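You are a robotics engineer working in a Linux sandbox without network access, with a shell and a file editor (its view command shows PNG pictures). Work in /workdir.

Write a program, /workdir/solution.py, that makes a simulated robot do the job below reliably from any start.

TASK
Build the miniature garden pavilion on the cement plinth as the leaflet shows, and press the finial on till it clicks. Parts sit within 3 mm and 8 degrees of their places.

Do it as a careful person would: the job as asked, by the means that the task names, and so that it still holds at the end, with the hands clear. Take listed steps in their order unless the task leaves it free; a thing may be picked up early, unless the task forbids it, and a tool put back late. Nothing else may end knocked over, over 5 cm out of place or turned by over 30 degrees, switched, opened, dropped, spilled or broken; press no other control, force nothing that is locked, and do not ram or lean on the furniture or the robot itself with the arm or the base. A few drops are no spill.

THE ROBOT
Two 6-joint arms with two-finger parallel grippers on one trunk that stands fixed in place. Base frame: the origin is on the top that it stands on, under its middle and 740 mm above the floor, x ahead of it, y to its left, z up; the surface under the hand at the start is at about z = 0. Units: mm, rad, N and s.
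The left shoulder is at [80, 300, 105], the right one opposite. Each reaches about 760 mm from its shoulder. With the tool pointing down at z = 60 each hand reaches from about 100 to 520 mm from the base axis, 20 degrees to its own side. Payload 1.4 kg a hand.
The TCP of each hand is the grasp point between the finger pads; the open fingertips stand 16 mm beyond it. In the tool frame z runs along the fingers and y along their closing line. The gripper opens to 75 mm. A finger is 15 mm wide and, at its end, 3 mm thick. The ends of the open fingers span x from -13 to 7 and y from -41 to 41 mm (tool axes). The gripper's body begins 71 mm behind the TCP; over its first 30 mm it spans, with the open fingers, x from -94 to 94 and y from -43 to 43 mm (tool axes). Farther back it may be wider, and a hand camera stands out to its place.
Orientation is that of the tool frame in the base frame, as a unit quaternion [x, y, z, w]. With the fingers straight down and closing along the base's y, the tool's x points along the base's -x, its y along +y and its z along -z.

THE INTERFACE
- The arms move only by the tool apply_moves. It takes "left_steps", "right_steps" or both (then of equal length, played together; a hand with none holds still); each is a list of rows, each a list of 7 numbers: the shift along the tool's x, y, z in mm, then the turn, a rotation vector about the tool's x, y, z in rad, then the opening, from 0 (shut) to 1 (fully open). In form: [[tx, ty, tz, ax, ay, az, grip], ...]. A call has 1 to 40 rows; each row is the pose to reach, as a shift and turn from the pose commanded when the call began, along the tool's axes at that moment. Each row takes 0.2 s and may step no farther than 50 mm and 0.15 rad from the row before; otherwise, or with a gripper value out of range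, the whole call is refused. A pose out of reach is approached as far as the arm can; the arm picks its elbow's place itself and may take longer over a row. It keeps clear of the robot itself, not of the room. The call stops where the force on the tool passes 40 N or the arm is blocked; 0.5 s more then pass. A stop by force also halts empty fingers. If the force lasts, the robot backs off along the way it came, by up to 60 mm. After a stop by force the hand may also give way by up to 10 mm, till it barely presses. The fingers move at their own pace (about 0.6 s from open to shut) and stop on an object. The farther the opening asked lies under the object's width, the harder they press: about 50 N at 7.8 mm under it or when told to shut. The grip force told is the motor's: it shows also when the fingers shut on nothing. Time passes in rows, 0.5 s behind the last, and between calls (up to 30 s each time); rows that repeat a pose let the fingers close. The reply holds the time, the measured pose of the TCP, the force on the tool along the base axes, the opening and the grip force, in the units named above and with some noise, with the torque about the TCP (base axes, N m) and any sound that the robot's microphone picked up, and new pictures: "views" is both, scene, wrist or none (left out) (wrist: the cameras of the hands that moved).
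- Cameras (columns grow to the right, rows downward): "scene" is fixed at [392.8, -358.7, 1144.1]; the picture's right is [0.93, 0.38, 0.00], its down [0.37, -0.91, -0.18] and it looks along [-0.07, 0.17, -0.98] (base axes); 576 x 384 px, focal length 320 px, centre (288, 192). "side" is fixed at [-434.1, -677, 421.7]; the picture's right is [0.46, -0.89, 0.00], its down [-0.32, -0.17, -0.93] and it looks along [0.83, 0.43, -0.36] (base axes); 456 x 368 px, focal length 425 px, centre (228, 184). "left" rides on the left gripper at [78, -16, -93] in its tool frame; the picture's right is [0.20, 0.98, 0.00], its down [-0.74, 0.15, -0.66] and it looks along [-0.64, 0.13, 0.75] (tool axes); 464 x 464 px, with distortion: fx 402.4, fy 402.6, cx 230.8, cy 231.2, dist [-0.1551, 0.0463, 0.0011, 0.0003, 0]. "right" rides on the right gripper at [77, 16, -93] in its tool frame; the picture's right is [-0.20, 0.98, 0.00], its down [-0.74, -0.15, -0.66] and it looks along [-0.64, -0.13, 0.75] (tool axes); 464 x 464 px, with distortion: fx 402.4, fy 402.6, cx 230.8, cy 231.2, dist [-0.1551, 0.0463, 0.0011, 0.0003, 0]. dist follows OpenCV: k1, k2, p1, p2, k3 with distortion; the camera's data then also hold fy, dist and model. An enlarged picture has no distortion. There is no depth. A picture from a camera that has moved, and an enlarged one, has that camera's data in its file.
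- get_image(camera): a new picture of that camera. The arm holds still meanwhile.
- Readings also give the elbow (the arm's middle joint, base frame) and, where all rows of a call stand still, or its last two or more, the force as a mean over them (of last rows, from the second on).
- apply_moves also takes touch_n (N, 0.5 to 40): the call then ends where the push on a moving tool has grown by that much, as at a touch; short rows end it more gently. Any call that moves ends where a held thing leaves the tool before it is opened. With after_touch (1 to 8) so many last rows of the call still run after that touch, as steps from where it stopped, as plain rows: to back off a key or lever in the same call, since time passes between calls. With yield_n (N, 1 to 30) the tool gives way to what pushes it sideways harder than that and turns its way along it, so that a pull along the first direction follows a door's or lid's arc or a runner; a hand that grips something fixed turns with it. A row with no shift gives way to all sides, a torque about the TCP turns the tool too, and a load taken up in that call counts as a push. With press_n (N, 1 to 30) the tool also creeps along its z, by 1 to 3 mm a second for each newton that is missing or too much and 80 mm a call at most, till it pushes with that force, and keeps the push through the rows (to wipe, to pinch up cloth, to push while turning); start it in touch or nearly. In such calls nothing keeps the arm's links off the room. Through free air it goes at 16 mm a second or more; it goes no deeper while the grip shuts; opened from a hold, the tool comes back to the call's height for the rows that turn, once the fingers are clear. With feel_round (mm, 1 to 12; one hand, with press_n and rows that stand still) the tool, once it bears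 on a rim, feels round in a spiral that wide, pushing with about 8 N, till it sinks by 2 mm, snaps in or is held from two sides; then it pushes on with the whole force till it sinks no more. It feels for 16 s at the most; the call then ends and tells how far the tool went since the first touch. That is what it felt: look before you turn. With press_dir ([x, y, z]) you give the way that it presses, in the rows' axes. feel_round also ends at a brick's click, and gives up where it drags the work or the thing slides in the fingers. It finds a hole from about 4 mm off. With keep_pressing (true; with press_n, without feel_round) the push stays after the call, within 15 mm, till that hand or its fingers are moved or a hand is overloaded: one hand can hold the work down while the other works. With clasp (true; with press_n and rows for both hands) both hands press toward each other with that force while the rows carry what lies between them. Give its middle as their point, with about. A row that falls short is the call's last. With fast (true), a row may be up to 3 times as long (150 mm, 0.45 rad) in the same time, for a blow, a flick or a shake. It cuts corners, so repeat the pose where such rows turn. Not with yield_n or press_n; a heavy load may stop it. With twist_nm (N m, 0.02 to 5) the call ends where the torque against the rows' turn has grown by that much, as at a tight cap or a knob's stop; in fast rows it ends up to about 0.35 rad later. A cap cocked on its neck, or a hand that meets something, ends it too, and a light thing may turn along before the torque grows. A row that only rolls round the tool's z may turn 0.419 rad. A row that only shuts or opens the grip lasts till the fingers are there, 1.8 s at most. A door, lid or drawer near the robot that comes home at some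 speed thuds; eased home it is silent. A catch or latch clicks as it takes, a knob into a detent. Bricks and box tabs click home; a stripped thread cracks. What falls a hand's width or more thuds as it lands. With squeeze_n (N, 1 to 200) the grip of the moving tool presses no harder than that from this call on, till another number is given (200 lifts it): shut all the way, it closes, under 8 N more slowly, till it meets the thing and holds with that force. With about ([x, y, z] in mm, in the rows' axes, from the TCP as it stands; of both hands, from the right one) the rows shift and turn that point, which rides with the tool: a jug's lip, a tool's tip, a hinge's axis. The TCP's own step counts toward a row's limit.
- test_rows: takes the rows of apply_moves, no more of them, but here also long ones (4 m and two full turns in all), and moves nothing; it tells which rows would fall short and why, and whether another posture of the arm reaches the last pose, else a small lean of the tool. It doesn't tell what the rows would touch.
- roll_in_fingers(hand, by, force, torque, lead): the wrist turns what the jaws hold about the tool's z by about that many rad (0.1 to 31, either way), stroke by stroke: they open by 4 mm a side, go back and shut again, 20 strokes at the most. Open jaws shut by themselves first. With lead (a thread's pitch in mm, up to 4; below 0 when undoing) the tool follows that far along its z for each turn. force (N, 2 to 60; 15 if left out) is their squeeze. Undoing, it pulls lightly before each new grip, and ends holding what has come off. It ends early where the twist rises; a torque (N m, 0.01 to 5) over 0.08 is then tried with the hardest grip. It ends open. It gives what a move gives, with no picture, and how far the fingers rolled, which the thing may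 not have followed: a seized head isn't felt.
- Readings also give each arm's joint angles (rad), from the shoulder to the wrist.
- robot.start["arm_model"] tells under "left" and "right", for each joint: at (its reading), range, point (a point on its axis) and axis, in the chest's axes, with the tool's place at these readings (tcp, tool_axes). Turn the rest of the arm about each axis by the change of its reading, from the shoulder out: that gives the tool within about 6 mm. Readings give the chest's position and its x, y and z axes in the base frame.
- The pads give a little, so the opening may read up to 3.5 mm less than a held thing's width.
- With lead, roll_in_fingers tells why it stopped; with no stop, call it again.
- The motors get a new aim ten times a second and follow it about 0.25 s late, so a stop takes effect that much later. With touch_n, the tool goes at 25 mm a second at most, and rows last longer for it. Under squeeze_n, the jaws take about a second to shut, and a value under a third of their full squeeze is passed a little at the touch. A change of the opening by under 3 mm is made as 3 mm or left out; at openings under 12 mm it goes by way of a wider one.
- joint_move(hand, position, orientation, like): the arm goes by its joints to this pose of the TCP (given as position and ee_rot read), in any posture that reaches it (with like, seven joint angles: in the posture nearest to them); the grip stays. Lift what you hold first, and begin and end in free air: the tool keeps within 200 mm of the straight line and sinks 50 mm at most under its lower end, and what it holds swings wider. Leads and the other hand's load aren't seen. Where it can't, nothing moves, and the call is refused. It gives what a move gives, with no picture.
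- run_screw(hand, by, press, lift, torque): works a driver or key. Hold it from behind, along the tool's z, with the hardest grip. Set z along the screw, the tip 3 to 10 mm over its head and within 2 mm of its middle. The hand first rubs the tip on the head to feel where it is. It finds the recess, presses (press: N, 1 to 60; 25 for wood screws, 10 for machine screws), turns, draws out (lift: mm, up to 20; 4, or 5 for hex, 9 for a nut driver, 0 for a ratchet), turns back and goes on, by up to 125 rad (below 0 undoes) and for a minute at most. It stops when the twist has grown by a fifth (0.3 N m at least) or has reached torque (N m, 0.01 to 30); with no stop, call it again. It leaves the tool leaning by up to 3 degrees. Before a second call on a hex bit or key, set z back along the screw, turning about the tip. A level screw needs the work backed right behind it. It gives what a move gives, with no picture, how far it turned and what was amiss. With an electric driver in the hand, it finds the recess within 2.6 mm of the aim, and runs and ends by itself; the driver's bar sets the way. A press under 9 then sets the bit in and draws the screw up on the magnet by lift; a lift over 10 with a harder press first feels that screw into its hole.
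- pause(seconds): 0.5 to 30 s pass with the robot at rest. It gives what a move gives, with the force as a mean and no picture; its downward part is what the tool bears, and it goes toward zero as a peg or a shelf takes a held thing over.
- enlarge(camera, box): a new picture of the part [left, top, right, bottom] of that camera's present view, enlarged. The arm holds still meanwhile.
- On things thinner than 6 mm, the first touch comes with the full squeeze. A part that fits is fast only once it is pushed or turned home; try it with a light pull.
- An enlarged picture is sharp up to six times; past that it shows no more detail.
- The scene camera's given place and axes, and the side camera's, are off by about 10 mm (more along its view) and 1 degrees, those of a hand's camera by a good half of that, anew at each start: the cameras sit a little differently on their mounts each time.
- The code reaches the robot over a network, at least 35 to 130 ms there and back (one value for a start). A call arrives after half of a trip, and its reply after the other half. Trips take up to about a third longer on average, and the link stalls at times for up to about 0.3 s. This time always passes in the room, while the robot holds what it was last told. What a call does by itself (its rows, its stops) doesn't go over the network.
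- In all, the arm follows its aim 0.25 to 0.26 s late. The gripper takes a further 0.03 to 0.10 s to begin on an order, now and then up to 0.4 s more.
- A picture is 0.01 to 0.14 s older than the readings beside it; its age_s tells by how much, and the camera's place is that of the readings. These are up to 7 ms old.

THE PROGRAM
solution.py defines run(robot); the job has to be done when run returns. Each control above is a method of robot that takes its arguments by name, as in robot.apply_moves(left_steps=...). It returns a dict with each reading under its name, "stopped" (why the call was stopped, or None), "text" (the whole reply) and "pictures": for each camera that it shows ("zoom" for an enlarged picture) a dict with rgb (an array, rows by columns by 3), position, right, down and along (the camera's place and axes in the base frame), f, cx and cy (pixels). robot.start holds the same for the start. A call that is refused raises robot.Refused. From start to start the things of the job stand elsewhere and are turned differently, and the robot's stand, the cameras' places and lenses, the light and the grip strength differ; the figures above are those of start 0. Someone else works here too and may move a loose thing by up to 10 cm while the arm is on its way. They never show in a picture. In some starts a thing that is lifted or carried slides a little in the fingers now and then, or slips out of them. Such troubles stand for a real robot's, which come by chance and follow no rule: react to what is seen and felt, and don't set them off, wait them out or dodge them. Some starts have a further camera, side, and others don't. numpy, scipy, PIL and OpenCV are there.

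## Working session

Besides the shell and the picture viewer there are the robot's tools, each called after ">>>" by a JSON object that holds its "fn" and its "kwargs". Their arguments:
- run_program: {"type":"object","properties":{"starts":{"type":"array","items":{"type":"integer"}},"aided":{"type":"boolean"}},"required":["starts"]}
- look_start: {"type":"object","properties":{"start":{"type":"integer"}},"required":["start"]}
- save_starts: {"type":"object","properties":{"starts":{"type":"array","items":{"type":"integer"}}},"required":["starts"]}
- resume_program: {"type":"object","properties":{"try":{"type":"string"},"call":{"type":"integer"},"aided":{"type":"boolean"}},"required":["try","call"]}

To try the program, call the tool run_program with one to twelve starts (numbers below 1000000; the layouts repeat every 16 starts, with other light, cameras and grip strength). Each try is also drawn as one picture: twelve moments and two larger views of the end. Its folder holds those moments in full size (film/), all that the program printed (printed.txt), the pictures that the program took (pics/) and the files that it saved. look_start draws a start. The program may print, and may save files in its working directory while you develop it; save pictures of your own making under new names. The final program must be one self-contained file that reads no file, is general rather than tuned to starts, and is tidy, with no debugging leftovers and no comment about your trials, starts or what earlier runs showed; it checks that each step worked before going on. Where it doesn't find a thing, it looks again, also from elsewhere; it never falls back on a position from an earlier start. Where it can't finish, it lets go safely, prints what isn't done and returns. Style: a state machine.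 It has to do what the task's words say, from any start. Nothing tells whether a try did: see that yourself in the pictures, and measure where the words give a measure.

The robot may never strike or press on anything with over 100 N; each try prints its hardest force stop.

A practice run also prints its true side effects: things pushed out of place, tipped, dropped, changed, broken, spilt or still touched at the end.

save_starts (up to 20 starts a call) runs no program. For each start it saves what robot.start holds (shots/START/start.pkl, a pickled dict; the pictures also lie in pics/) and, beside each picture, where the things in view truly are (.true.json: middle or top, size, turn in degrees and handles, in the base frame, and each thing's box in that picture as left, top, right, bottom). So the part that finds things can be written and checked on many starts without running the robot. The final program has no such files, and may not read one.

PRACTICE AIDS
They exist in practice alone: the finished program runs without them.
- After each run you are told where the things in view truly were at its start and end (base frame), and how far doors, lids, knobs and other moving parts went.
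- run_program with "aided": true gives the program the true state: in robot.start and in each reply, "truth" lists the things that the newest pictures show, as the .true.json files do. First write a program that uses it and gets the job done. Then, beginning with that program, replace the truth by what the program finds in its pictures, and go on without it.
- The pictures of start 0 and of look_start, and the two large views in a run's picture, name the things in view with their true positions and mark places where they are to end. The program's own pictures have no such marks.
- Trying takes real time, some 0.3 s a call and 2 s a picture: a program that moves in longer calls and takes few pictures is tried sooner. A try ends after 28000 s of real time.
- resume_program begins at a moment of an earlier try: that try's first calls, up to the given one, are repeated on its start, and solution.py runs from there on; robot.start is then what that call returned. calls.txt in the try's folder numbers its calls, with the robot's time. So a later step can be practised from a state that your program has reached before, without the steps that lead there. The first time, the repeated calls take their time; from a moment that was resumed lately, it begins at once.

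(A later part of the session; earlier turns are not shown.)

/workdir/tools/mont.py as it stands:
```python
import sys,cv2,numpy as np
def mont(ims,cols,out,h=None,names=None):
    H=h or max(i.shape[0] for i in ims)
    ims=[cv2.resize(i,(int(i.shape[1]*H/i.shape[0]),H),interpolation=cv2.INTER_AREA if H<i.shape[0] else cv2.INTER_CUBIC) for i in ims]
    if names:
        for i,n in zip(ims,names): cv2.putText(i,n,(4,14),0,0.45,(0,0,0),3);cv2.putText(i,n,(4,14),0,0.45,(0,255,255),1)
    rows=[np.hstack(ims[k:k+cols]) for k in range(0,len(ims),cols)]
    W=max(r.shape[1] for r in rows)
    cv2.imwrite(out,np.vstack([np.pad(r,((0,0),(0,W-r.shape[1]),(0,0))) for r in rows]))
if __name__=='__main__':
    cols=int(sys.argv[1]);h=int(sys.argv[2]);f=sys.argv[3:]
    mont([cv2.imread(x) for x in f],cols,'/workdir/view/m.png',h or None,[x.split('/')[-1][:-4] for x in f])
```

>>> {"fn": "resume_program", "kwargs": {"try": "051_start167", "call": 766, "aided": true}}

```text
start 167: the program ran to its end; ended at 1375 s after 228 calls; force stops 0; side effects: none; picture: runs/053_start167/film.png
truly, at the start (base frame, mm): cement plinth middle [411.0, -75.0, 15.0], turned -96.0 degrees; step block middle [205.0, 16.0, 10.0], turned -164.0 degrees; miniature table middle [162.0, -341.0, 19.0], turned 64.0 degrees; drum stool middle [325.0, -233.0, 13.0], turned 107.0 degrees; drum stool middle [439.0, -465.0, 13.0], turned 80.0 degrees; grooved post middle [200.0, 276.0, 56.0], turned -92.0 degrees; grooved post middle [198.0, 216.0, 56.0], turned -92.0 degrees; grooved post middle [196.0, 156.0, 56.0], turned -92.0 degrees; grooved post middle [194.0, 96.0, 56.0], turned -92.0 degrees; low railing middle [249.0, 240.0, 22.0], turned -92.0 degrees; low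 railing middle [245.0, 130.0, 22.0], turned -92.0 degrees; lattice screen middle [289.0, 183.0, 41.0], turned -92.0 degrees; beam frame middle [425.0, 212.0, 6.0], turned 122.0 degrees; large roof middle [372.0, -346.0, 32.0], turned -96.0 degrees; small roof middle [313.0, -522.0, 25.0], turned -118.0 degrees; finial middle [550.0, -195.0, 7.0], turned -75.0 degrees
truly, at the end (base frame, mm): cement plinth middle [411.0, -75.0, 15.0], turned -96.0 degrees; step block middle [339.0, -67.0, 17.0], turned -96.0 degrees; miniature table middle [430.0, -77.0, 37.0], turned 37.0 degrees; grooved post middle [470.0, -132.0, 68.0], turned 174.0 degrees; grooved post middle [381.0, -21.0, 68.0], turned -96.0 degrees; grooved post middle [481.0, -32.0, 68.0], turned 174.0 degrees; low railing middle [421.0, -126.0, 46.0], turned 174.0 degrees; low railing middle [431.0, -26.0, 46.0], turned 174.0 degrees; lattice screen middle [475.0, -82.0, 65.0], turned -96.0 degrees; beam frame middle [426.0, -77.0, 116.0], turned 84.0 degrees; large roof middle [427.0, -77.0, 146.0], turned -96.0 degrees; small roof middle [427.0, -78.0, 196.0], turned -96.0 degrees; finial middle [427.0, -78.0, 225.0], turned -144.0 degrees
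The large roof is in its place.
The small roof is in its place.
pick: the finial is not where it was
The finial is in its place.
The pavilion is built, and the finial has clicked on.
```

```bash
cd /workdir; d=$(ls -d runs/* | tail -1); grep -v " v[0-9]\|picture moved\|runup" $d/dev.txt | awk '/TRUE/{if($3=="finial"&&$NF+0<200)next} {print}' | cut -c1-150 | tail -100
```

```text
  71    TRUE beam frame [427.0, -76.0, 116.0]
  71    TRUE large roof [427.0, -76.0, 146.0]
  71    TRUE small roof [428.0, -75.0, 196.0]
  72   sink ->release call=862 (-0.2 0.7 -6.7 0.2 -0.2 0.0) F(2.9 0.8 3.5) 
  74    TRUE beam frame [426.0, -76.0, 116.0]
  74    TRUE small roof [427.0, -76.0, 196.0]
  74   grip 27 26.7
  74 [check] t=1161 call=865 rss 248
  76 >> The small roof is in its place.
  76   checked (0.2 2.5 -0.1 0.0 0.2 0.1) at (435.1 -81.6 195.8)
  76 [choose] t=1161 call=867 rss 248
  77   errand finial right tilt -30 hold (-0.4 0.0 13.4) cost 22.8 drop 0.0 place None
  77 [pick] t=1161 call=867 rss 248
  78   grip 49 48.5
  80    find finial True (557.0 -201.1 7.0) yaw -76 lean 97
  87   grip 0 26.2
  89 [set_down] t=1196 call=885 rss 248
  95   grip 38 38.2
  96 [choose] t=1212 call=892 rss 248
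  97   errand finial right tilt 60 hold (0.0 0.0 10.0) cost 10.2 drop 0 place (0.0 0.0 211.5)
  97 [pick] t=1212 call=892 rss 248
  97   grip 37 38.2
  99    find finial False  
  99 >> pick: the finial is not where it was
  99 [recover] t=1219 call=895 rss 248
 100 [survey] t=1223 call=897 rss 248
 108    find finial True (240.7 -451.2 7.0) yaw -98 lean 97
 108 [choose] t=1238 call=911 rss 268
 109   errand finial right tilt 80 hold (0.0 0.0 10.0) cost 11.4 drop 0 place (0.0 0.0 211.5)
 109 [pick] t=1238 call=911 rss 321
 110   grip 37 38.2
 113    find finial True (240.3 -450.7 6.9) yaw -98 lean 97
 120   grip 0 13.3
 121 [bring] t=1275 call=929 rss 321
 124    TRUE finial [409.0, -85.0, 284.0]
 125    TRUE finial [421.0, -78.0, 267.0]
 130   watcher (-130 305 18) own (-73 -76 -61)
 131    TRUE finial [427.0, -78.0, 234.0]
 132    TRUE finial [427.0, -78.0, 233.0]
 134    TRUE finial [426.0, -76.0, 233.0]
 137    TRUE finial [425.0, -77.0, 233.0]
 140    TRUE finial [427.0, -76.0, 235.0]
 142    TRUE finial [427.0, -76.0, 228.0]
 144   dip ->sink call=952 (-0.0 -0.2 -5.9 0.2 1.1 0.2) F(-0.4 -1.5 0.3) 
 146    TRUE small roof [426.0, -76.0, 195.0]
 146    TRUE finial [426.0, -76.0, 226.0]
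 148   sink ->release call=955 (-0.4 0.2 -7.5 -0.5 -0.4 0.2) F(-0.5 -0.4 0.5) 
 149    TRUE small roof [426.0, -76.0, 196.0]
 149   grip 26 26.5
 150 [check] t=1319 call=958 rss 356
 151   checked (-0.0 1.5 0.1 0.5 0.3 150.1) at (433.8 -80.9 225.0)
 151 [choose] t=1319 call=960 rss 356
 151   errand finial left tilt 50 hold (0.0 0.0 18.5) cost 3.0 drop 0.0 place (0.0 0.0 211.5)
 151 [pick] t=1319 call=960 rss 356
 153   grip 35 34.5
 162   grip 0 12.0
 162 [press] t=1346 call=976 rss 356
 163      lean (-0.0 -0.0 -2.0) lag (0.0 0.0 0.0 0.0 0.0 0.0) tool (427.1 -73.2 240.3) F(-1.7 0.9 0.0)
 164    TRUE small roof [426.0, -76.0, 195.0]
 164      lean (-0.0 -0.0 -4.0) lag (0.1 0.6 0.6 1.1 0.1 0.0) tool (428.0 -72.4 240.2) F(-0.2 0.3 0.8)
 165    TRUE large roof [426.0, -76.0, 146.0]
 165      lean (-0.0 -0.0 -6.0) lag (0.1 1.1 1.4 2.0 0.2 0.1) tool (427.8 -72.4 239.8) F(-0.2 0.5 3.0)
 166      lean (-0.0 -0.0 -8.0) lag (0.1 1.6 2.3 2.7 0.2 0.2) tool (427.6 -72.8 240.0) F(0.9 -0.5 6.1)
 167    TRUE large roof [427.0, -77.0, 146.0]
 167    TRUE finial [427.0, -76.0, 226.0]
 167      lean (-0.0 -0.0 -10.0) lag (0.0 2.1 3.2 3.6 0.2 0.3) tool (427.9 -73.7 240.4) F(1.0 -0.2 7.6)
 168    TRUE beam frame [428.0, -78.0, 116.0]
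 168    TRUE large roof [428.0, -78.0, 146.0]
 168    TRUE small roof [428.0, -78.0, 195.0]
 168    TRUE finial [429.0, -78.0, 226.0]
 168      lean (-0.0 -0.0 -12.0) lag (0.1 2.7 3.4 5.7 0.3 0.3) tool (430.2 -75.1 240.6) F(1.3 -0.6 11.7)
 169    TRUE small roof [428.0, -79.0, 195.0]
 169      lean (-0.0 -0.0 -14.0) lag (-0.0 3.2 3.9 7.3 0.2 0.3) tool (430.2 -75.8 240.7) F(-1.5 2.1 9.5)
 171    TRUE beam frame [427.0, -78.0, 116.0]
 171    TRUE small roof [428.0, -78.0, 195.0]
 171    TRUE finial [428.0, -78.0, 225.0]
 171      lean (-0.0 -0.0 -16.0) lag (-0.0 4.0 4.0 9.1 0.1 0.3) tool (429.8 -75.4 240.4) F(0.1 0.5 14.4)
 172      lean (-0.0 -0.0 -18.0) lag (-0.1 4.8 4.2 10.7 -0.0 0.4) tool (429.4 -74.7 240.0) F(0.8 0.1 14.9)
 173   SOUND ['heard: snap']
 173   !! apply_moves None {'heard': 'snap'}
 173    TRUE beam frame [427.0, -77.0, 116.0]
 173    TRUE large roof [427.0, -78.0, 146.0]
 176    TRUE beam frame [426.0, -77.0, 116.0]
 176    TRUE large roof [427.0, -77.0, 146.0]
 176    TRUE finial [428.0, -78.0, 224.0]
 178    TRUE finial [428.0, -78.0, 225.0]
 179    TRUE beam frame [427.0, -77.0, 116.0]
 180    TRUE small roof [428.0, -78.0, 196.0]
 181    TRUE beam frame [426.0, -77.0, 116.0]
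 181    TRUE small roof [427.0, -78.0, 196.0]
 181    TRUE finial [427.0, -78.0, 225.0]
 181   grip 24 23.9
 181 [check] t=1369 call=992 rss 356
 182 >> The finial is in its place.
 182   checked (-0.1 1.5 -0.0 -0.2 0.0 0.0) at (434.5 -81.0 224.9)
 182 [choose] t=1369 call=993 rss 356
 182 [put_away] t=1369 call=993 rss 356
 183 [report] t=1375 call=994 rss 356
 183 >> The pavilion is built, and the finial has clicked on.
 183 END 994 calls 1 tries rss 356
```

```bash
cd /workdir; d=$(ls -d runs/* | tail -1); grep -v " v[0-9]\|picture moved\|runup (" $d/dev.txt | awk '/TRUE/{if($3=="large"&&$NF+0>156||$3=="small"&&$NF+0>205||$NF+0<100)next} {print}' | cut -c1-150 | head -60
```

```text
   0 [choose] t=1020 call=766 rss 105
   1   errand large roof right tilt 30 hold (0.0 0.0 50.0) cost 7.3 drop 0 place (0.0 0.0 114.0)
   1 [pick] t=1020 call=766 rss 168
   2    TRUE beam frame [426.0, -77.0, 116.0]
   3   grip 52 52.0
   5   around (-0.0 0.2 -0.4 -0.1 -0.2 -0.1) runups 0
   6   grip 0 29.7
   7 [bring] t=1040 call=778 rss 168
  11   grip 75.0 74.5
  15   watcher (-177 345 35) own (-111 26 61)
  16    TRUE beam frame [426.0, -76.0, 116.0]
  16    TRUE large roof [422.0, -79.0, 154.0]
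  19    TRUE large roof [424.0, -77.0, 153.0]
  21    TRUE large roof [423.0, -78.0, 155.0]
  26    TRUE large roof [425.0, -78.0, 154.0]
  29   hover ->dip call=805 (-0.5 -0.3 3.6 0.3 -0.2 0.0) F(1.2 -0.3 0.6) runups 6 aim (0.0 0.0)
  30    TRUE large roof [426.0, -77.0, 147.0]
  31    TRUE beam frame [426.0, -77.0, 116.0]
  31   dip ->sink call=808 (-0.3 -0.6 -6.7 -0.7 0.6 0.2) F(0.2 -0.7 -0.5) 
  32    TRUE beam frame [426.0, -76.0, 116.0]
  32    TRUE large roof [426.0, -76.0, 146.0]
  33   sink ->release call=811 (0.3 -0.1 -7.8 0.2 -0.1 -0.2) F(5.3 2.1 2.8) 
  35   grip 41 40.7
  35 [check] t=1086 call=814 rss 242
  36 >> The large roof is in its place.
  36   checked (0.6 1.0 0.3 -0.1 0.2 -0.0) at (433.7 -81.3 146.1)
  36 [choose] t=1086 call=816 rss 242
  37   errand small roof right tilt 40 hold (0.0 0.0 35.0) cost 7.7 drop 0 place (0.0 0.0 171.5)
  37 [pick] t=1086 call=816 rss 242
  39   grip 38 37.5
  47   around (0.3 0.4 -0.1 -0.1 0.2 0.1) runups 4
  48   grip 0 14.5
  49 [bring] t=1121 call=836 rss 242
  58   watcher (-393 207 43) own (-115 29 36)
  64    TRUE small roof [425.0, -78.0, 205.0]
  67   hover ->dip call=856 (-0.7 -0.8 3.5 0.5 -0.3 0.2) F(0.1 -1.0 1.6) runups 4 aim (0.0 0.0)
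  68    TRUE beam frame [428.0, -76.0, 116.0]
  68    TRUE large roof [428.0, -76.0, 146.0]
  68    TRUE small roof [429.0, -76.0, 196.0]
  69   dip ->sink call=859 (0.8 -0.1 -6.5 -0.6 0.4 0.2) F(-1.9 -2.7 -1.0) 
  71    TRUE beam frame [427.0, -76.0, 116.0]
  71    TRUE large roof [427.0, -76.0, 146.0]
  71    TRUE small roof [428.0, -75.0, 196.0]
  72   sink ->release call=862 (-0.2 0.7 -6.7 0.2 -0.2 0.0) F(2.9 0.8 3.5) 
  74    TRUE beam frame [426.0, -76.0, 116.0]
  74    TRUE small roof [427.0, -76.0, 196.0]
  74   grip 27 26.7
  74 [check] t=1161 call=865 rss 248
  76 >> The small roof is in its place.
  76   checked (0.2 2.5 -0.1 0.0 0.2 0.1) at (435.1 -81.6 195.8)
  76 [choose] t=1161 call=867 rss 248
  77   errand finial right tilt -30 hold (-0.4 0.0 13.4) cost 22.8 drop 0.0 place None
  77 [pick] t=1161 call=867 rss 248
  78   grip 49 48.5
  80    find finial True (557.0 -201.1 7.0) yaw -76 lean 97
  86   around (-0.8 -0.4 -1.1 0.2 -0.0 0.0) runups 3
  87   grip 0 26.2
  89 [set_down] t=1196 call=885 rss 248
  95   grip 38 38.2
  96 [choose] t=1212 call=892 rss 248
```

```bash
cd /workdir; d=runs/051_start163; grep -n "errand\|withdraw\|>>\|!!" $d/dev.txt | cut -c1-170 | tail -42; n=$(grep -n "errand finial" $d/dev.txt | head -1 | cut -d: -f1); tail -n +$n $d/dev.txt | grep -v "picture moved\|plinth\|small roof\|leaflet\|holder" | cut -c1-140 | awk 'NR>20' | head -130
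```

```text
165: 145 >> The step block is in its place.
168: 153   errand drum stool left tilt 20 hold (0.0 0.0 16.0) cost 6.9 drop 4 place (-29.0 -14.0 18.0)
220: 193 >> The drum stool is in its place.
223: 196   errand miniature table right tilt 20 hold (0.0 0.0 30.0) cost 6.3 drop 0 place (0.0 4.0 18.0)
272: 228   dip ->withdraw call=221 (0.3 -2.0 0.6 -0.6 -0.1 -0.2) F(-0.5 -2.0 11.6) 
310: 252   dip ->withdraw call=247 (0.8 2.1 0.3 -0.3 -0.2 0.5) F(-1.3 -1.7 11.2) 
352: 281 >> The miniature table is in its place.
355: 283   errand drum stool right tilt 20 hold (0.0 0.0 19.5) cost 6.9 drop 0 place (29.0 -14.0 18.0)
407: 329 >> The drum stool is in its place.
412: 345   errand grooved post left tilt 20 hold (0.0 0.0 76.0) cost 8.3 drop 0 place (50.0 50.0 18.0)
467: 383 >> The grooved post is in its place.
470: 391   errand grooved post left tilt 10 hold (0.0 0.0 76.0) cost 8.1 drop 0 place (50.0 -50.0 18.0)
534: 438 >> The grooved post is in its place.
537: 446   errand grooved post left tilt 0 hold (0.0 0.0 76.0) cost 9.3 drop 0 place (-50.0 50.0 18.0)
590: 486 >> The grooved post is in its place.
593: 491   errand grooved post left tilt 0 hold (0.0 0.0 76.0) cost 9.0 drop 0 place (-50.0 -50.0 18.0)
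651: 531 >> The grooved post is in its place.
654: 534   errand lattice screen left tilt 30 hold (0.0 0.0 58.0) cost 7.3 drop 0 place (0.0 50.0 30.0)
762: 580 >> The lattice screen is in its place.
765: 584   errand low railing left tilt 20 hold (0.0 0.0 25.0) cost 6.5 drop 0 place (50.0 0.0 30.0)
855: 622   dip ->withdraw call=753 (10.9 -1.7 -1.5 0.4 -2.7 0.2) F(-0.3 0.6 8.2) 
983: 669 >> The low railing is in its place.
986: 670   errand low railing left tilt 20 hold (0.0 0.0 25.0) cost 6.6 drop 0 place (-50.0 0.0 30.0)
1104: 718 >> The low railing is in its place.
1107: 719   errand beam frame left tilt 20 hold (0.0 50.5 9.5) cost 7.2 drop 0 place (0.0 0.0 110.0)
1238: 768 >> The beam frame is in its place.
1241: 768   errand large roof right tilt 40 hold (0.0 0.0 50.0) cost 7.6 drop 0 place (0.0 0.0 114.0)
1305: 814 >> The large roof is in its place.
1308: 815   errand small roof right tilt 40 hold (0.0 0.0 35.0) cost 7.6 drop 0 place (0.0 0.0 171.5)
1348: 849   dip ->withdraw call=962 (-0.6 0.3 1.2 0.1 -0.6 0.2) F(-1.7 -3.6 8.4) 
1375: 875   dip ->withdraw call=983 (-0.3 0.4 1.3 0.3 -0.4 0.2) F(0.7 0.2 11.9) 
1403: 901 >> The small roof is in its place.
1406: 902   errand finial right tilt 60 hold (0.0 0.0 10.0) cost 10.3 drop 0 place (0.0 0.0 211.5)
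1417: 909 >> reach: the finial is not at the fingers
1427: 922   errand finial right tilt 70 hold (0.0 0.0 10.0) cost 12.9 drop 0 place (0.0 0.0 211.5)
1432: 927 >> pick: the finial is not where it was
1441: 943   errand finial right tilt 60 hold (0.0 0.0 10.0) cost 15.2 drop 0 place (0.0 0.0 211.5)
1495: 995   !! apply_moves stopped in row 3 (right hand): the arm was blocked (hand on something outside); the commanded pose is now the measured one {}
1502: 998   errand finial left tilt 30 hold (0.0 0.0 18.5) cost 2.3 drop 0.0 place (0.0 0.0 211.5)
1526:1017   !! apply_moves None {'heard': 'snap'}
1531:1023 >> The finial is in its place.
1536:1024 >> The pavilion is built, and the finial has clicked on.
 927     v401 finial m0.51 n50 s1 (0.4 -0.4 -0.4 0.1 0.1 0.0)
 927    find finial False  
 927 >> pick: the finial is not where it was
 927 [recover] t=1352 call=1033 rss 431
 928 [survey] t=1356 call=1035 rss 431
 939     v404 finial m0.58 n49 s0 (0.1 0.5 -0.2 0.7 0.1 0.1)
 939    find finial True (279.3 -101.6 7.1) yaw -90 lean 97
 939 [choose] t=1373 call=1048 rss 431
 943   errand finial right tilt 60 hold (0.0 0.0 10.0) cost 15.2 drop 0 place (0.0 0.0 211.5)
 943 [pick] t=1373 call=1048 rss 431
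 945   grip 37 36.8
 949     v405 finial m0.53 n44 s1 (0.3 -0.4 -0.4 -0.6 -0.1 -0.1)
 949     v405 finial m0.59 n42 s0 (0.4 -0.3 -0.0 -0.9 -0.1 -0.1)
 949    find finial True (279.2 -101.3 7.0) yaw -89 lean 97
 951     v406 finial m0.52 n56 s1 (0.4 0.3 -0.2 0.0 0.0 0.0)
 952     v407 finial m0.54 n67 s2 (0.5 0.5 0.3 -0.2 -0.2 -0.0)
 953      runup (0.33 -0.44 0.19 -0.14 -0.65 0.28) (-1.6 2.3 2.7)
 953     v408 finial m0.53 n66 s1 (0.4 0.2 -0.1 0.0 -0.2 0.0)
 954      runup (0.12 -0.00 -0.39 0.56 -0.82 -0.20) (-0.7 2.1 2.9)
 955     v409 finial m0.55 n66 s0 (0.3 -0.0 0.0 0.0 -0.2 -0.0)
 956      runup (-0.10 -0.11 -0.10 0.13 -1.03 -0.04) (-0.3 1.5 3.0)
 956     v410 finial m0.58 n67 s1 (0.3 -0.2 0.0 0.0 -0.2 -0.0)
 956   around (1.8 -0.3 0.6 0.3 1.5 -0.0) runups 3
 957   grip 0 13.6
 959     v411 finial m0.74 n41 s1 (3.5 -0.2 1.1 -0.2 -1.9 -0.0)
 959 [bring] t=1418 call=1068 rss 431
 963     v412 finial m0.68 n41 s2 (3.3 -0.2 0.5 0.1 -2.0 -0.0)
 965     v413 finial m0.69 n41 s2 (2.8 -0.2 0.4 0.2 -2.2 -0.0)
 969     v414 finial m0.70 n41 s1 (2.6 -0.2 0.4 0.1 -2.2 -0.0)
 969   watcher None own (-75 -103 -22)
 971      runup (-0.15 -0.36 0.41 0.24 0.33 -0.04) (0.3 -3.1 -1.1)
 972     v415 finial m0.65 n42 s1 (1.6 -0.1 0.2 0.0 -1.8 -0.0)
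 973      runup (-0.27 0.03 -0.08 -0.09 -0.41 -0.07) (1.1 -0.3 0.7)
 974     v416 finial m0.65 n41 s1 (2.0 -0.2 0.3 0.1 -1.8 -0.0)
 976      runup (-0.08 -0.21 0.34 -0.36 0.10 -0.16) (0.7 -0.8 0.2)
 976     v417 finial m0.64 n43 s1 (1.8 -0.2 0.2 0.1 -1.6 -0.0)
 978      runup (-0.03 -0.16 -0.03 0.03 0.07 0.09) (0.0 -0.5 1.3)
 979     v418 finial m0.68 n41 s1 (1.7 -0.2 0.2 0.1 -1.4 -0.0)
 979   hover ->dip call=1081 (-1.0 -0.1 4.3 0.0 -0.6 -0.2) F(-0.2 1.0 0.1) runups 4 aim (0.0 0.0)
 981     v419 finial m0.66 n38 s0 (1.1 -0.1 0.1 0.0 -1.4 -0.0)
 981   dip ->sink call=1083 (0.6 -0.2 -7.0 0.1 0.6 -0.2) F(0.1 -0.2 2.8) 
 984     v420 finial m0.62 n38 s0 (1.0 -0.1 0.1 0.0 -1.0 -0.0)
 984   sink ->press call=1085 (0.7 0.3 -7.3 0.0 -0.8 -0.1) F(1.7 1.9 2.8) 
 984 [press] t=1452 call=1085 rss 431
 985      lean (-0.0 -0.0 -2.0) lag (0.2 0.2 -0.1 0.1 -0.0 0.1) tool (318.5 74.7 227.2) F(0.7 0.5 1.3)
 986      lean (-0.0 -0.0 -4.0) lag (0.2 0.7 0.5 1.4 0.1 0.1) tool (318.2 75.0 227.2) F(1.1 0.2 2.4)
 987      lean (-0.0 -0.0 -6.0) lag (0.1 1.3 1.0 2.8 0.1 0.2) tool (318.0 75.1 226.9) F(0.5 -0.3 3.1)
 988      lean (-0.0 -0.0 -8.0) lag (0.0 1.8 1.9 3.8 0.2 0.3) tool (317.5 75.4 226.8) F(-0.6 0.8 5.8)
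 989      lean (-0.0 -0.0 -10.0) lag (-0.1 2.3 2.4 5.4 0.2 0.4) tool (317.8 76.5 226.7) F(0.2 -0.5 7.6)
 990      lean (-0.0 -0.0 -12.0) lag (-0.1 2.7 2.9 7.1 0.1 0.5) tool (318.7 76.7 226.8) F(0.2 0.3 9.7)
 991      lean (-0.0 -0.0 -14.0) lag (-0.0 3.2 3.5 8.8 0.2 0.5) tool (319.3 77.1 226.9) F(0.9 0.6 10.2)
 992      lean (-0.0 -0.0 -16.0) lag (-0.0 3.9 3.4 10.8 0.3 0.6) tool (318.8 76.4 226.2) F(0.2 0.1 12.1)
 993      lean (-0.0 -0.0 -18.0) lag (-0.1 4.5 3.9 12.3 0.1 0.6) tool (318.3 76.2 226.0) F(-1.1 -1.2 12.9)
 995   !! apply_moves stopped in row 3 (right hand): the arm was blocked (hand on something outside); the commanded pose is now the measured
 996   grip 26 25.5
 997 [check] t=1469 call=1098 rss 431
 998     v421 finial m0.63 n55 s1 (0.3 -0.2 0.9 0.1 0.1 0.0)
 998   checked (-1.7 0.9 0.4 -0.1 0.1 150.1) at (325.0 84.7 225.3)
 998 [choose] t=1469 call=1099 rss 431
 998   errand finial left tilt 30 hold (0.0 0.0 18.5) cost 2.3 drop 0.0 place (0.0 0.0 211.5)
 998 [pick] t=1469 call=1099 rss 431
 999   grip 35 35.0
1001     v422 finial m0.71 n47 s1 (-0.4 0.2 -0.4 -0.2 -0.2 -0.0)
1002     v423 finial m0.66 n53 s1 (-0.4 -0.3 0.1 -0.1 -0.2 -0.0)
1003     v424 finial m0.76 n55 s2 (0.3 -0.2 0.3 -0.1 0.2 0.0)
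1004      runup (-0.09 -0.51 0.52 -0.23 -0.23 -0.25) (-1.1 1.0 0.3)
1005     v425 finial m0.78 n57 s0 (0.0 -0.2 -0.1 -0.1 -0.1 0.0)
1005      runup (0.10 -0.13 0.11 -0.14 -0.20 0.02) (-0.7 -0.9 0.3)
1006     v426 finial m0.72 n56 s0 (-0.0 -0.2 0.0 -0.1 -0.0 0.0)
1006   around (0.3 -1.3 -0.1 0.2 0.1 -0.0) runups 2
1007   grip 0 11.9
1007 [press] t=1495 call=1113 rss 431
1008      lean (-0.0 -0.0 -2.0) lag (0.1 0.0 -0.2 -0.1 0.1 0.2) tool (318.1 85.8 240.6) F(0.0 0.2 0.6)
1009      lean (-0.0 -0.0 -4.0) lag (0.1 0.4 0.3 0.3 0.1 0.2) tool (318.0 85.7 240.5) F(-0.5 1.2 -1.3)
1010      lean (-0.0 -0.0 -6.0) lag (0.1 0.7 0.8 0.8 0.1 0.3) tool (317.9 85.8 240.3) F(0.3 -0.2 3.0)
1010      lean (-0.0 -0.0 -8.0) lag (0.0 1.1 1.2 1.3 0.1 0.3) tool (317.7 85.7 239.8) F(0.7 -0.3 5.3)
1011      lean (-0.0 -0.0 -10.0) lag (-0.0 1.4 1.8 1.8 -0.0 0.3) tool (318.0 85.2 239.7) F(1.0 -0.2 9.6)
1012      lean (-0.0 -0.0 -12.0) lag (-0.0 1.6 2.4 2.3 -0.1 0.4) tool (318.9 85.0 239.8) F(0.0 0.1 11.0)
1014      lean (-0.0 -0.0 -14.0) lag (0.0 2.2 2.5 3.2 -0.2 0.4) tool (319.5 85.4 239.8) F(-0.1 -0.7 12.4)
1015      lean (-0.0 -0.0 -16.0) lag (-0.1 2.7 2.7 4.2 -0.3 0.4) tool (318.7 84.5 239.9) F(0.3 -0.1 14.4)
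1016      lean (-0.0 -0.0 -18.0) lag (-0.1 3.3 2.8 5.2 -0.5 0.6) tool (319.1 84.8 239.9) F(0.5 0.2 15.0)
1017   SOUND ['heard: snap']
1017   !! apply_moves None {'heard': 'snap'}
1021   grip 24 23.8
1022 [check] t=1515 call=1128 rss 431
1023     v427 finial m0.75 n40 s0 (0.0 -0.2 -0.4 0.1 -0.1 0.0)
1023 >> The finial is in its place.
1023   checked (-1.6 0.6 -0.7 0.2 -0.0 0.0) at (325.5 83.2 224.2)
1023 [choose] t=1515 call=1129 rss 431
1023 [put_away] t=1515 call=1129 rss 431
1024 [report] t=1521 call=1130 rss 431
1024 >> The pavilion is built, and the finial has clicked on.
1024 END 1130 calls 1 tries rss 431
```

```bash
cd /workdir; d=runs/051_start163; sed -n 1405,1432p $d/dev.txt | cut -c1-130; sed -n 815,858p $d/dev.txt | grep -v "picture moved\|post\|plinth" | cut -c1-130;  python3 tools/mont.py 3 520 $d/v39[4-6].jpg $d/v401.jpg $d/v405.jpg $d/v408.jpg
```

```text
 901 [choose] t=1296 call=1005 rss 431
 902   errand finial right tilt 60 hold (0.0 0.0 10.0) cost 10.3 drop 0 place (0.0 0.0 211.5)
 902 [pick] t=1296 call=1005 rss 431
 902   grip 37 36.8
 904      picture moved (1.3 1.1 0.4 0.2 0.2 0.0)
 905     v394 finial m0.45 n49 s1 (0.1 -0.0 -0.9 -0.6 -0.0 -0.1)
 905     v394 finial m0.54 n48 s0 (0.4 -0.1 -0.0 -0.7 0.1 -0.1)
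 905    find finial True (272.9 -101.6 7.0) yaw -83 lean 97
 907     v395 finial m0.48 n57 s0 (0.4 0.1 0.0 0.1 0.0 0.0)
 908     v396 finial m0.54 n66 s2 (0.6 0.4 0.5 0.1 0.2 0.0)
 909      runup (0.31 -0.17 -0.16 -0.01 -0.71 0.47) (-0.1 2.7 2.9)
 909     v397 finial False m0.53 n69 (1.00 0.55)
 909 >> reach: the finial is not at the fingers
 909 [recover] t=1313 call=1014 rss 431
 911 [survey] t=1317 call=1016 rss 431
 919     v399 leaflet m0.94 n213 s5 (-0.8 0.1 1.4 -0.0 0.3 0.1)
 919     v399 plinth m0.71 n220 s0 (-0.0 0.2 0.0 0.0 -0.0 0.1)
 919     v399 parts holder m0.96 n152 s0 (0.0 -0.2 -0.2 0.0 -0.0 0.1)
 920     v399 finial False m0.44 n16 (1.00 0.57)
 921     v400 finial m0.54 n47 s1 (0.1 1.5 -0.1 5.2 -0.0 0.6)
 921    find finial True (279.3 -101.6 7.1) yaw -89 lean 97
 921 [choose] t=1332 call=1028 rss 431
 922   errand finial right tilt 70 hold (0.0 0.0 10.0) cost 12.9 drop 0 place (0.0 0.0 211.5)
 922 [pick] t=1332 call=1028 rss 431
 923   grip 37 36.8
 927     v401 finial m0.51 n50 s1 (0.4 -0.4 -0.4 0.1 0.1 0.0)
 927    find finial False  
 927 >> pick: the finial is not where it was
 609     v260 low railing m0.77 n82 s1 (0.2 -0.0 0.0 0.0 0.0 0.0)
 611      runup (-0.34 0.22 0.25 -0.37 -0.15 -0.51) (1.9 1.1 -2.4)
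 612     v261 low railing m0.53 n123 s2 (0.4 -0.1 -0.5 0.0 0.1 -0.0)
 613     v262 low railing m0.73 n76 s0 (0.1 -0.0 0.0 0.0 0.0 0.0)
 615      runup (0.02 -0.36 0.46 -0.36 0.23 0.25) (0.1 0.5 0.2)
 616     v263 low railing m0.51 n126 s2 (0.5 -0.1 0.1 0.0 -0.0 -0.0)
 617     v264 low railing m0.77 n79 s0 (0.0 -0.0 -0.0 0.0 0.0 0.0)
 617   hover ->dip call=747 (0.5 0.3 3.4 -0.4 -0.6 0.3) F(0.8 0.1 1.3) runups 3 aim (0.0 0.0)
 618      lean (-0.0 -0.0 -2.5) lag (0.3 1.7 0.6 -0.2 -0.1 -0.5) tool (326.3 32.4 144.9) F(-2.2 1.6 3.1)
 619      lean (-0.0 -0.0 -2.5) lag (0.3 2.3 0.9 0.7 -0.4 -0.3) tool (328.0 31.5 144.3) F(-0.3 -0.1 5.9)
 619      lean (-0.0 -0.0 -2.5) lag (0.2 2.8 1.4 1.2 -0.9 -0.4) tool (329.5 31.6 143.8) F(-1.3 0.5 6.9)
 621     v265 low railing m0.65 n123 s2 (0.7 -0.0 -0.1 0.0 -0.0 0.1)
 622     v266 low railing m0.77 n81 s0 (0.0 -0.0 -0.0 0.0 -0.0 0.0)
 622   dip ->withdraw call=753 (10.9 -1.7 -1.5 0.4 -2.7 0.2) F(-0.3 0.6 8.2) 
```

View /workdir/view/m.png

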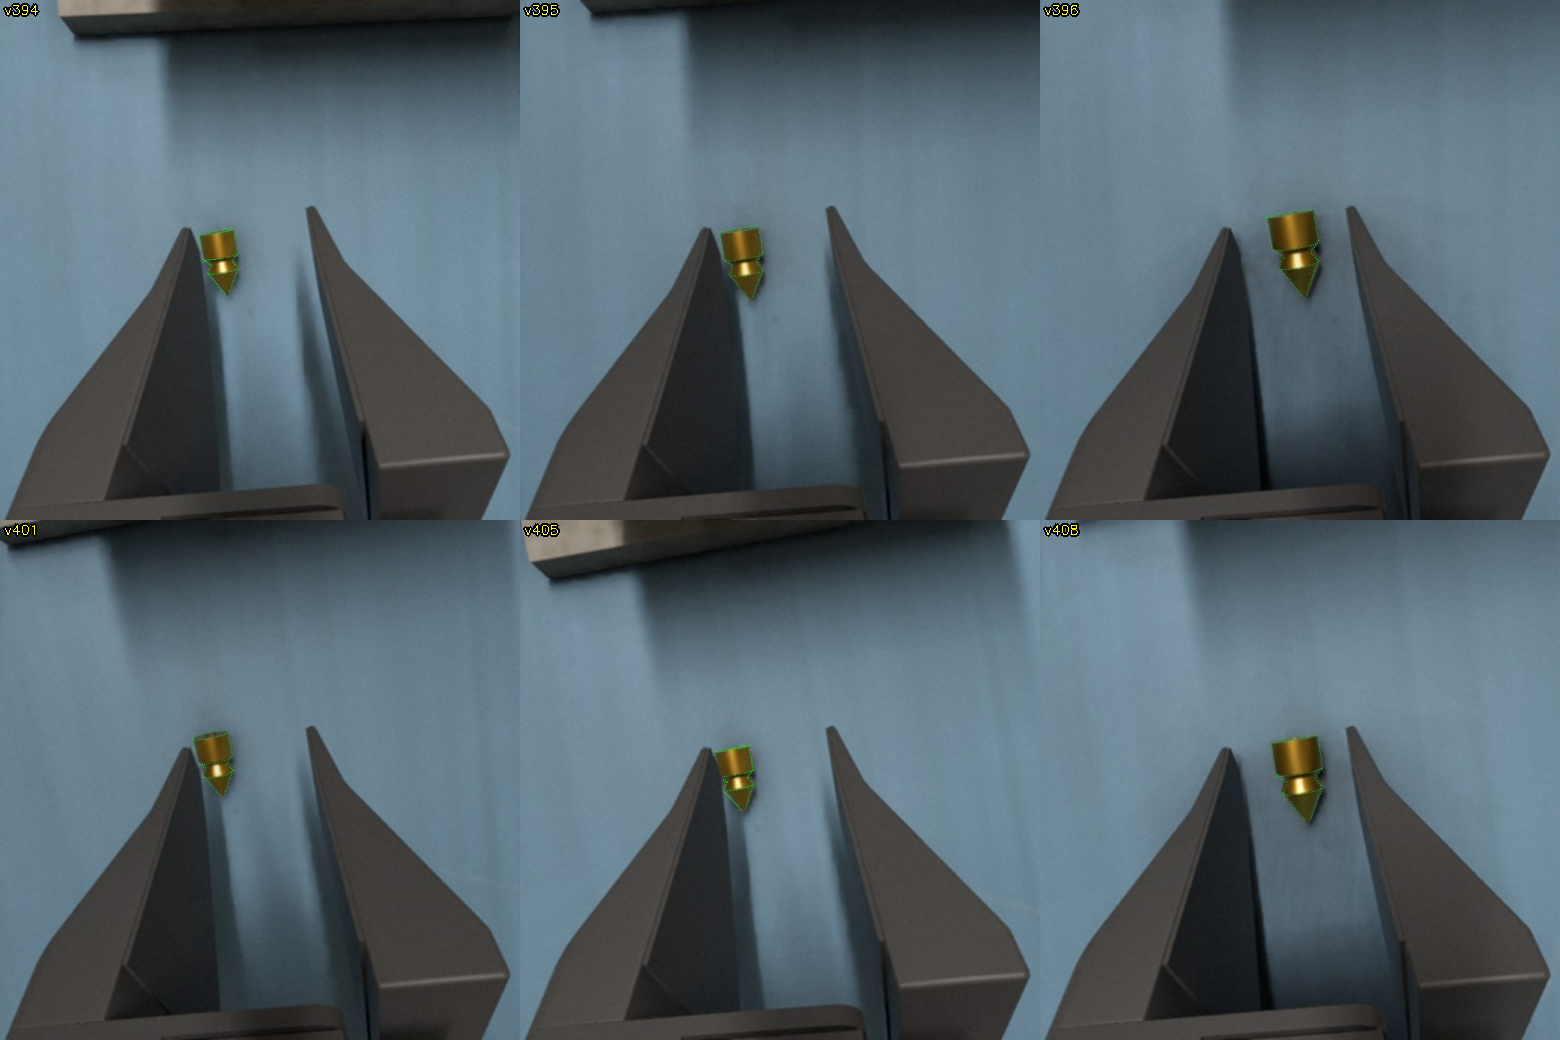

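```bash
cd /workdir; cat src/35_vision.py; sed -n 1,133p src/20_shape.py | grep -n "def lathe" -A22
```

```text
# ----------------------------------------------------------------------------
# Vision: a shape's pose is found by laying its edges on those of a picture.
# ----------------------------------------------------------------------------

def told_pose(picture):
    return pose(nearest_rotation(np.array([picture[k] for k in ("right", "down", "along")], float).T), picture["position"])


class Camera(Frame):
    """cast: by how much its colours are off, going by the blue of the table top in its first picture."""
    BLUE = np.array([-0.245, -0.135])

    def __init__(self, belief, parent, local, covariance, picture):
        super().__init__(belief, parent, local, covariance)
        logs = np.log(cv2.blur(np.ascontiguousarray(picture["rgb"]), (5, 5)).reshape(-1, 3) + 8.0)
        off = -np.diff(logs[logs[:, 1] > 4.3]) - self.BLUE
        blue = off[(np.abs(off) < 0.16).all(1)]
        self.cast = np.median(blue, 0) if len(blue) > 0.03 * len(logs) else np.zeros(2)


class View:
    """A picture without distortion, taken by a camera."""
    MARGIN = 60

    def __init__(self, picture, camera):
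        self.camera, self.f, self.centre = camera, picture["f"], np.array([picture["cx"], picture["cy"]]) - 0.5
        self.rgb = np.ascontiguousarray(picture["rgb"])
        self.size = np.array(self.rgb.shape[1::-1])
        self.image = cv2.GaussianBlur(np.log(self.rgb.astype(np.float32) + 25), (0, 0), 0.8)
        self.grain = float(np.median(np.linalg.norm(self.image[2::3, ::3] - self.image[:-2:3, ::3], axis=2))) / 2
        self._coarse, self._masks = {}, {}

    @cached_property
    def colours(self):
        """Each pixel's hue in degrees, its saturation and its brightness."""
        rgb = cv2.GaussianBlur(self.rgb.astype(np.float32), (0, 0), 0.8)
        red, green, blue = cv2.split(np.log(rgb + 8))
        saturation, hue = cv2.cartToPolar(red - green - float(self.camera.cast[0] + 0.01),
                                          green - blue - float(self.camera.cast[1] + 0.06), angleInDegrees=True)
        return hue, saturation, rgb[..., 1]

    def mask(self, colour):
        if colour not in self._masks:
            self._masks[colour] = colour.mask(self).astype(np.float32)
        return self._masks[colour]

    def project(self, points):
        """The pixels of points that are given in the camera's frame."""
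        return points[..., :2] / np.maximum(points[..., 2:], 1.0) * self.f + self.centre

    def at(self, image, points):
        """What an image of this view holds at these points of the room; 0 outside of it."""
        pixels = self.project(carry(inverse(self.camera.T), np.atleast_2d(points))).astype(np.float32)
        pixels = pixels.reshape(len(pixels), -1, 2)
        return cv2.remap(image, pixels, None, cv2.INTER_LINEAR).reshape(np.shape(points)[:-1])

    def contains(self, pixels, border=4):
        return ((pixels > border) & (pixels < self.size - 1 - border)).all(-1)

    def edge_offsets(self, pixels, normals, reach):
        """For each pixel: how far along its normal edges of the same direction lie, and how sure each is."""
        steps = np.arange(-reach - 2, reach + 3)
        along = normals[:, ::-1] * [1, -1]
        strips = []
        for side in -2, 0, 2:
            at = (pixels[:, None] + normals[:, None] * steps[:, None] + side * along[:, None]).astype(np.float32)
            strips.append(cv2.remap(self.image, at[..., 0], at[..., 1], cv2.INTER_LINEAR, borderMode=cv2.BORDER_REPLICATE))
        mean = sum(strips) / 3
        across = np.linalg.norm(mean[:, 2:] - mean[:, :-2], axis=2) / 2
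        lengthwise = np.linalg.norm(strips[2] - strips[0], axis=2)[:, 2:-2] / 4
        a, b, c = across[:, :-2], across[:, 1:-1], across[:, 2:]
        floor = 0.005 + 1.2 * self.grain
        peak = (b >= a) & (b > c) & (b > floor) & (lengthwise < 0.5 * b + self.grain)
        offsets = steps[2:-2] + np.clip(0.5 * (a - c) / np.minimum(a - 2 * b + c, -1e-9), -1, 1)
        return offsets, np.where(peak, np.minimum(np.sqrt(b / (5 * floor)), 1), 0)

    def coarse_edges(self, shrink):
        """Smooth maps of the edges in 12 directions, on a grid that is shrink pixels wide."""
        if shrink not in self._coarse:
            small = cv2.resize(self.image, None, fx=1 / shrink, fy=1 / shrink, interpolation=cv2.INTER_AREA)
            gx, gy = cv2.Sobel(small, cv2.CV_32F, 1, 0) / 8, cv2.Sobel(small, cv2.CV_32F, 0, 1) / 8
            maps = []
            for a in np.arange(12) * np.pi / 12:
                across = np.linalg.norm(gx * np.cos(a) + gy * np.sin(a), axis=2)
                along = np.linalg.norm(gy * np.cos(a) - gx * np.sin(a), axis=2)
                edge = np.sqrt(np.clip((across - 1.5 * along - 0.5 * self.grain) / 0.08, 0, 1))
                maps.append(cv2.GaussianBlur(edge, (0, 0), 0.8) - 0.7 * cv2.GaussianBlur(edge, (0, 0), 4))
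            self._coarse[shrink] = np.pad(np.array(maps, np.float32), [(0, 0)] + [(self.MARGIN, self.MARGIN)] * 2)
        return self._coarse[shrink]


class Sight:
    """A shape in a view. T: its pose in the camera's frame, expected with this covariance.
    beside, before: (shape, pose, halo) of what may hide it, in its own frame and in the camera's."""
    EDGE_NOISE = 1.5

    def __init__(self, view, shape, T, covariance, beside=(), before=()):
        self.view, self.shape, self.beside, self.before = view, shape, beside, before
        self.T, self.expected, self.covariance, self.firmness = T, T, covariance, np.linalg.inv(covariance)

    def showing(self, points):
        """Which of these points of the shape the camera can see."""
        back, seen = inverse(self.T), carry(self.T, points)
        keep = np.flatnonzero(self.view.contains(self.view.project(seen)) & (seen[:, 2] > 15))
        covers = [(self.shape, np.eye(4), -0.12), *self.beside] + [(s, back @ T, halo) for s, T, halo in self.before]
        for shape, T, halo in covers:
            into = inverse(T)
            keep = keep[~shape.hides(carry(into, points[keep]), carry(into, back[:3, 3]), halo)]
        return keep

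    def sample(self, step=5.0):
        """Spreads points over the edges that show."""
        lines = self.shape.edges(inverse(self.T)[:3, 3])
        ends = self.view.project(carry(self.T, lines))
        span = np.linalg.norm(ends[:, 1] - ends[:, 0], axis=1) + 1e-9
        marks = np.r_[0, np.cumsum(np.minimum(span, 1500) * (carry(self.T, lines)[..., 2] > 15).all(1))]
        at = np.arange(step / 2, marks[-1], step)
        line = np.searchsorted(marks, at) - 1
        points = lines[line, 0] + (lines[line, 1] - lines[line, 0]) * ((at - marks[line]) / np.diff(marks)[line])[:, None]
        keep = self.showing(points)
        self.points = points[keep]
        self.normals = ((ends[:, 1] - ends[:, 0]) / span[:, None])[line[keep], ::-1] * [-1, 1]
        return len(keep)

    def pixels(self):
        return self.view.project(carry(self.T, self.points))

    def rates(self, directions):
        """How the points move along these picture directions as the pose changes."""
        Q = carry(self.T, self.points)
        g = np.c_[directions, -(directions * Q[:, :2]).sum(1) / Q[:, 2]] * self.view.f / Q[:, 2:] @ self.T[:3, :3]
        return np.c_[g, np.cross(self.points, g)]

    def refine(self, widths):
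        """Fits the pose to ever nearer edges. support: the share of the shape's edges that the picture bears out."""
        self.support, self.information, self.pull = 0.0, np.zeros((6, 6)), np.zeros(6)
        for width in widths:
            if self.sample() < 6:
                return
            start, rows = self.pixels(), np.arange(len(self.points))
            offsets, sureness = self.view.edge_offsets(start, self.normals, int(2.5 * width) + 1)
            for last in False, False, False, False, True:
                left = offsets - ((self.pixels() - start) * self.normals).sum(1)[:, None]
                weights = sureness / (1 + (left / width) ** 2) ** 2
                best, J = weights.argmax(1), self.rates(self.normals)
                weighted = J.T * weights[rows, best] / max(self.EDGE_NOISE, width) ** 2
                self.information, self.pull = weighted @ J, weighted @ left[rows, best]
                if not last:
                    self.T = nudge(self.T, np.linalg.solve(self.information + self.firmness,
                                                           self.pull + self.firmness @ gap(self.T, self.expected)))
            self.support = float((sureness / (1 + (left / 1.6) ** 2) ** 2).max(1).mean())

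    @property
    def strain(self):
        off = gap(self.expected, self.T)
        return float(off @ self.firmness @ off)

    def shares(self, colour):
        """How much of what faces the camera is in sight, and how much of that has this colour."""
        skin = self.shape.skin
        seen = skin[self.showing(skin)]
        if len(seen) < 3:
            return 0.0, 0.0
        facing = (~self.shape.hides(skin, inverse(self.T)[:3, 3])).sum()
        return len(seen) / facing, float(self.view.at(self.view.mask(colour), carry(self.view.camera.T @ self.T, seen)).mean())

    def is_of(self, colour):
        """Whether the shape is there: by its edges alone, or by them and its colour."""
        return self.merit > 0.62 or self.merit > 0.45 and self.shares(colour)[1] > 0.2

    def apartness(self, colour):
        """How much of what lies right around the shape has another colour."""
        outline = cv2.convexHull(self.view.project(carry(self.T, self.shape.corners)).astype(np.int32))
        ring = cv2.fillConvexPoly(cv2.polylines(np.zeros(self.view.size[::-1], np.uint8), [outline], True, 1, 16), outline, 0)
        return 1 - cv2.mean(self.view.mask(colour), ring)[0]

    def guesses(self, draws):
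        """Poses that lay the shape's edges on edges of the picture, each with its score, the best first."""
        if self.sample(7.0) < 8:
            return []
        keep = np.linspace(0, len(self.points) - 1, min(len(self.points), 200)).astype(int)
        self.points, self.normals = self.points[keep], self.normals[keep]
        pixels, C = self.pixels(), self.covariance
        J = np.stack([self.rates(np.tile(d, (len(keep), 1))) for d in np.eye(2)], 1)
        slide = J.mean(0)
        S = slide @ C @ slide.T + np.eye(2)
        gain = C @ slide.T @ np.linalg.inv(S)
        shrink = 3 if np.ptp(pixels, axis=0).max() > 130 else 2
        reach = np.minimum(np.ceil(3 * np.sqrt(np.diag(S)) / shrink), View.MARGIN - 2).astype(int) + 1
        grid = np.stack(np.meshgrid(*[np.arange(-r, r + 1) for r in reach]), -1)
        unlikely = 0.004 * np.einsum("...i,ij,...j", grid * shrink, np.linalg.inv(S), grid * shrink)
        windows = np.lib.stride_tricks.sliding_window_view(self.view.coarse_edges(shrink), grid.shape[:2], axis=(1, 2))
        layer = np.round(np.arctan2(self.normals[:, 1], self.normals[:, 0]) * 12 / np.pi).astype(int) % 12
        random, root, found = np.random.default_rng(0), np.linalg.cholesky(C), []
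        for k in range(draws):
            later = k > draws // 2
            change = (found[k % 5][1] if later else 0) + root @ random.normal(size=6) * (0.4 if later else 1.1) * (k > 0)
            change -= gain @ slide @ change
            cells = np.round((pixels + J @ change + 0.5) / shrink - 0.5).astype(int) + View.MARGIN - reach
            cells = np.clip(cells, 0, np.array(windows.shape[2:0:-1]) - 1)
            score = windows[layer, cells[:, 1], cells[:, 0]].mean(0) - unlikely
            best = np.unravel_index(score.argmax(), score.shape)
            found = sorted(found + [(score[best], change + gain @ (grid[best] * shrink))], key=lambda each: -each[0])
        chosen = []
        for score, change in found:
            if all(((J @ (change - other)) ** 2).sum(1).mean() > 9 for _, other in chosen):
                chosen.append((score, change))
        return [(score, nudge(self.T, change)) for score, change in chosen]

    def blur(self):
        """By how many pixels the edges may lie off where they are expected."""
        J = self.rates(self.normals)
        return np.sqrt(np.einsum("ni,ij,nj->", J, self.covariance, J) / len(J))

    @property
    def merit(self):
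        return self.support * min(len(self.points) / 12, 1) - 0.003 * self.strain

    @property
    def evidence(self):
        """Unlike merit, this does not gain from a pose in which faint edges would be hidden."""
        return (self.support - 0.15) * len(self.points)

    def search(self, count=3, draws=50):
        """Finds the pose, from as far as it may be."""
        if self.sample() >= 6 and self.blur() > 1.5:
            tried = []
            for self.T in [self.T] + [T for _, T in self.guesses(draws)[:count]]:
                self.refine((4.0, 2.2, 1.2))
                tried.append((self.merit, self.T))
            self.T = max(tried, key=lambda each: each[0])[1]
        self.refine((1.8, 1.2))
        return self


def box_around(whole, seen, radius):
    """The part of a camera's picture that shows a ball, whose middle is given in the camera's frame."""
    size = np.array(whole["rgb"].shape[1::-1])
    part = size * np.clip(2 * radius * whole["f"] / seen[2] / size.min(), 1 / 8, 1)
    corner = np.clip(seen[:2] / seen[2] * whole["f"] + [whole["cx"], whole["cy"]] - part / 2, 0, size - part)
    return np.r_[corner, corner + part].astype(int).tolist()


def mosaic(whole, tiles, zoom):
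    """One sharp picture from enlarged tiles, each matched in brightness to the whole picture."""
    size = tuple(zoom * np.array(whole["rgb"].shape[1::-1]))
    plain = cv2.resize(whole["rgb"], size, interpolation=cv2.INTER_CUBIC)
    sharp = dict(whole, rgb=plain.copy(), **{key: whole[key] * zoom for key in ("f", "cx", "cy")})
    for tile in tiles:
        scale = sharp["f"] / tile["f"]
        M = np.c_[scale * np.eye(2), [sharp[c] - 0.5 - scale * (tile[c] - 0.5) for c in ("cx", "cy")]]
        laid = cv2.warpAffine(tile["rgb"], M, size, flags=cv2.INTER_CUBIC, borderMode=cv2.BORDER_REPLICATE)
        inside = cv2.warpAffine(np.ones(tile["rgb"].shape[:2], np.uint8), M, size, flags=cv2.INTER_NEAREST) > 0
        gain = np.median((plain[inside][::7] + 1.0) / (laid[inside][::7] + 1.0))
        sharp["rgb"][inside] = np.clip(laid[inside] * gain, 0, 255)
    return sharp
52:    def lathe(self, profile, rims):
53-        """A body turned about z, from (radius, height) pairs; rims: the pairs that show as circles."""
54-        for (r0, z0), (r1, z1) in zip(profile, profile[1:]):
55-            if z1 > z0:
56-                self.solid(at_height(circle(r0, n=16), z0), at_height(circle(r1, n=16), z1))
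57-                self.flanks.append((r0, z0, r1, z1))
58-        for k in rims:
59-            self.rim(circle(profile[k][0]), profile[k][1])
60-        return self
61-
62-    @cached_property
63-    def corners(self):
64-        return np.vstack(self.solids)
65-
66-    @cached_property
67-    def middle(self):
68-        return (self.corners.min(0) + self.corners.max(0)) / 2
69-
70-    @cached_property
71-    def radius(self):
72-        return np.linalg.norm(self.corners - self.middle, axis=1).max()
73-
74-    @cached_property
```

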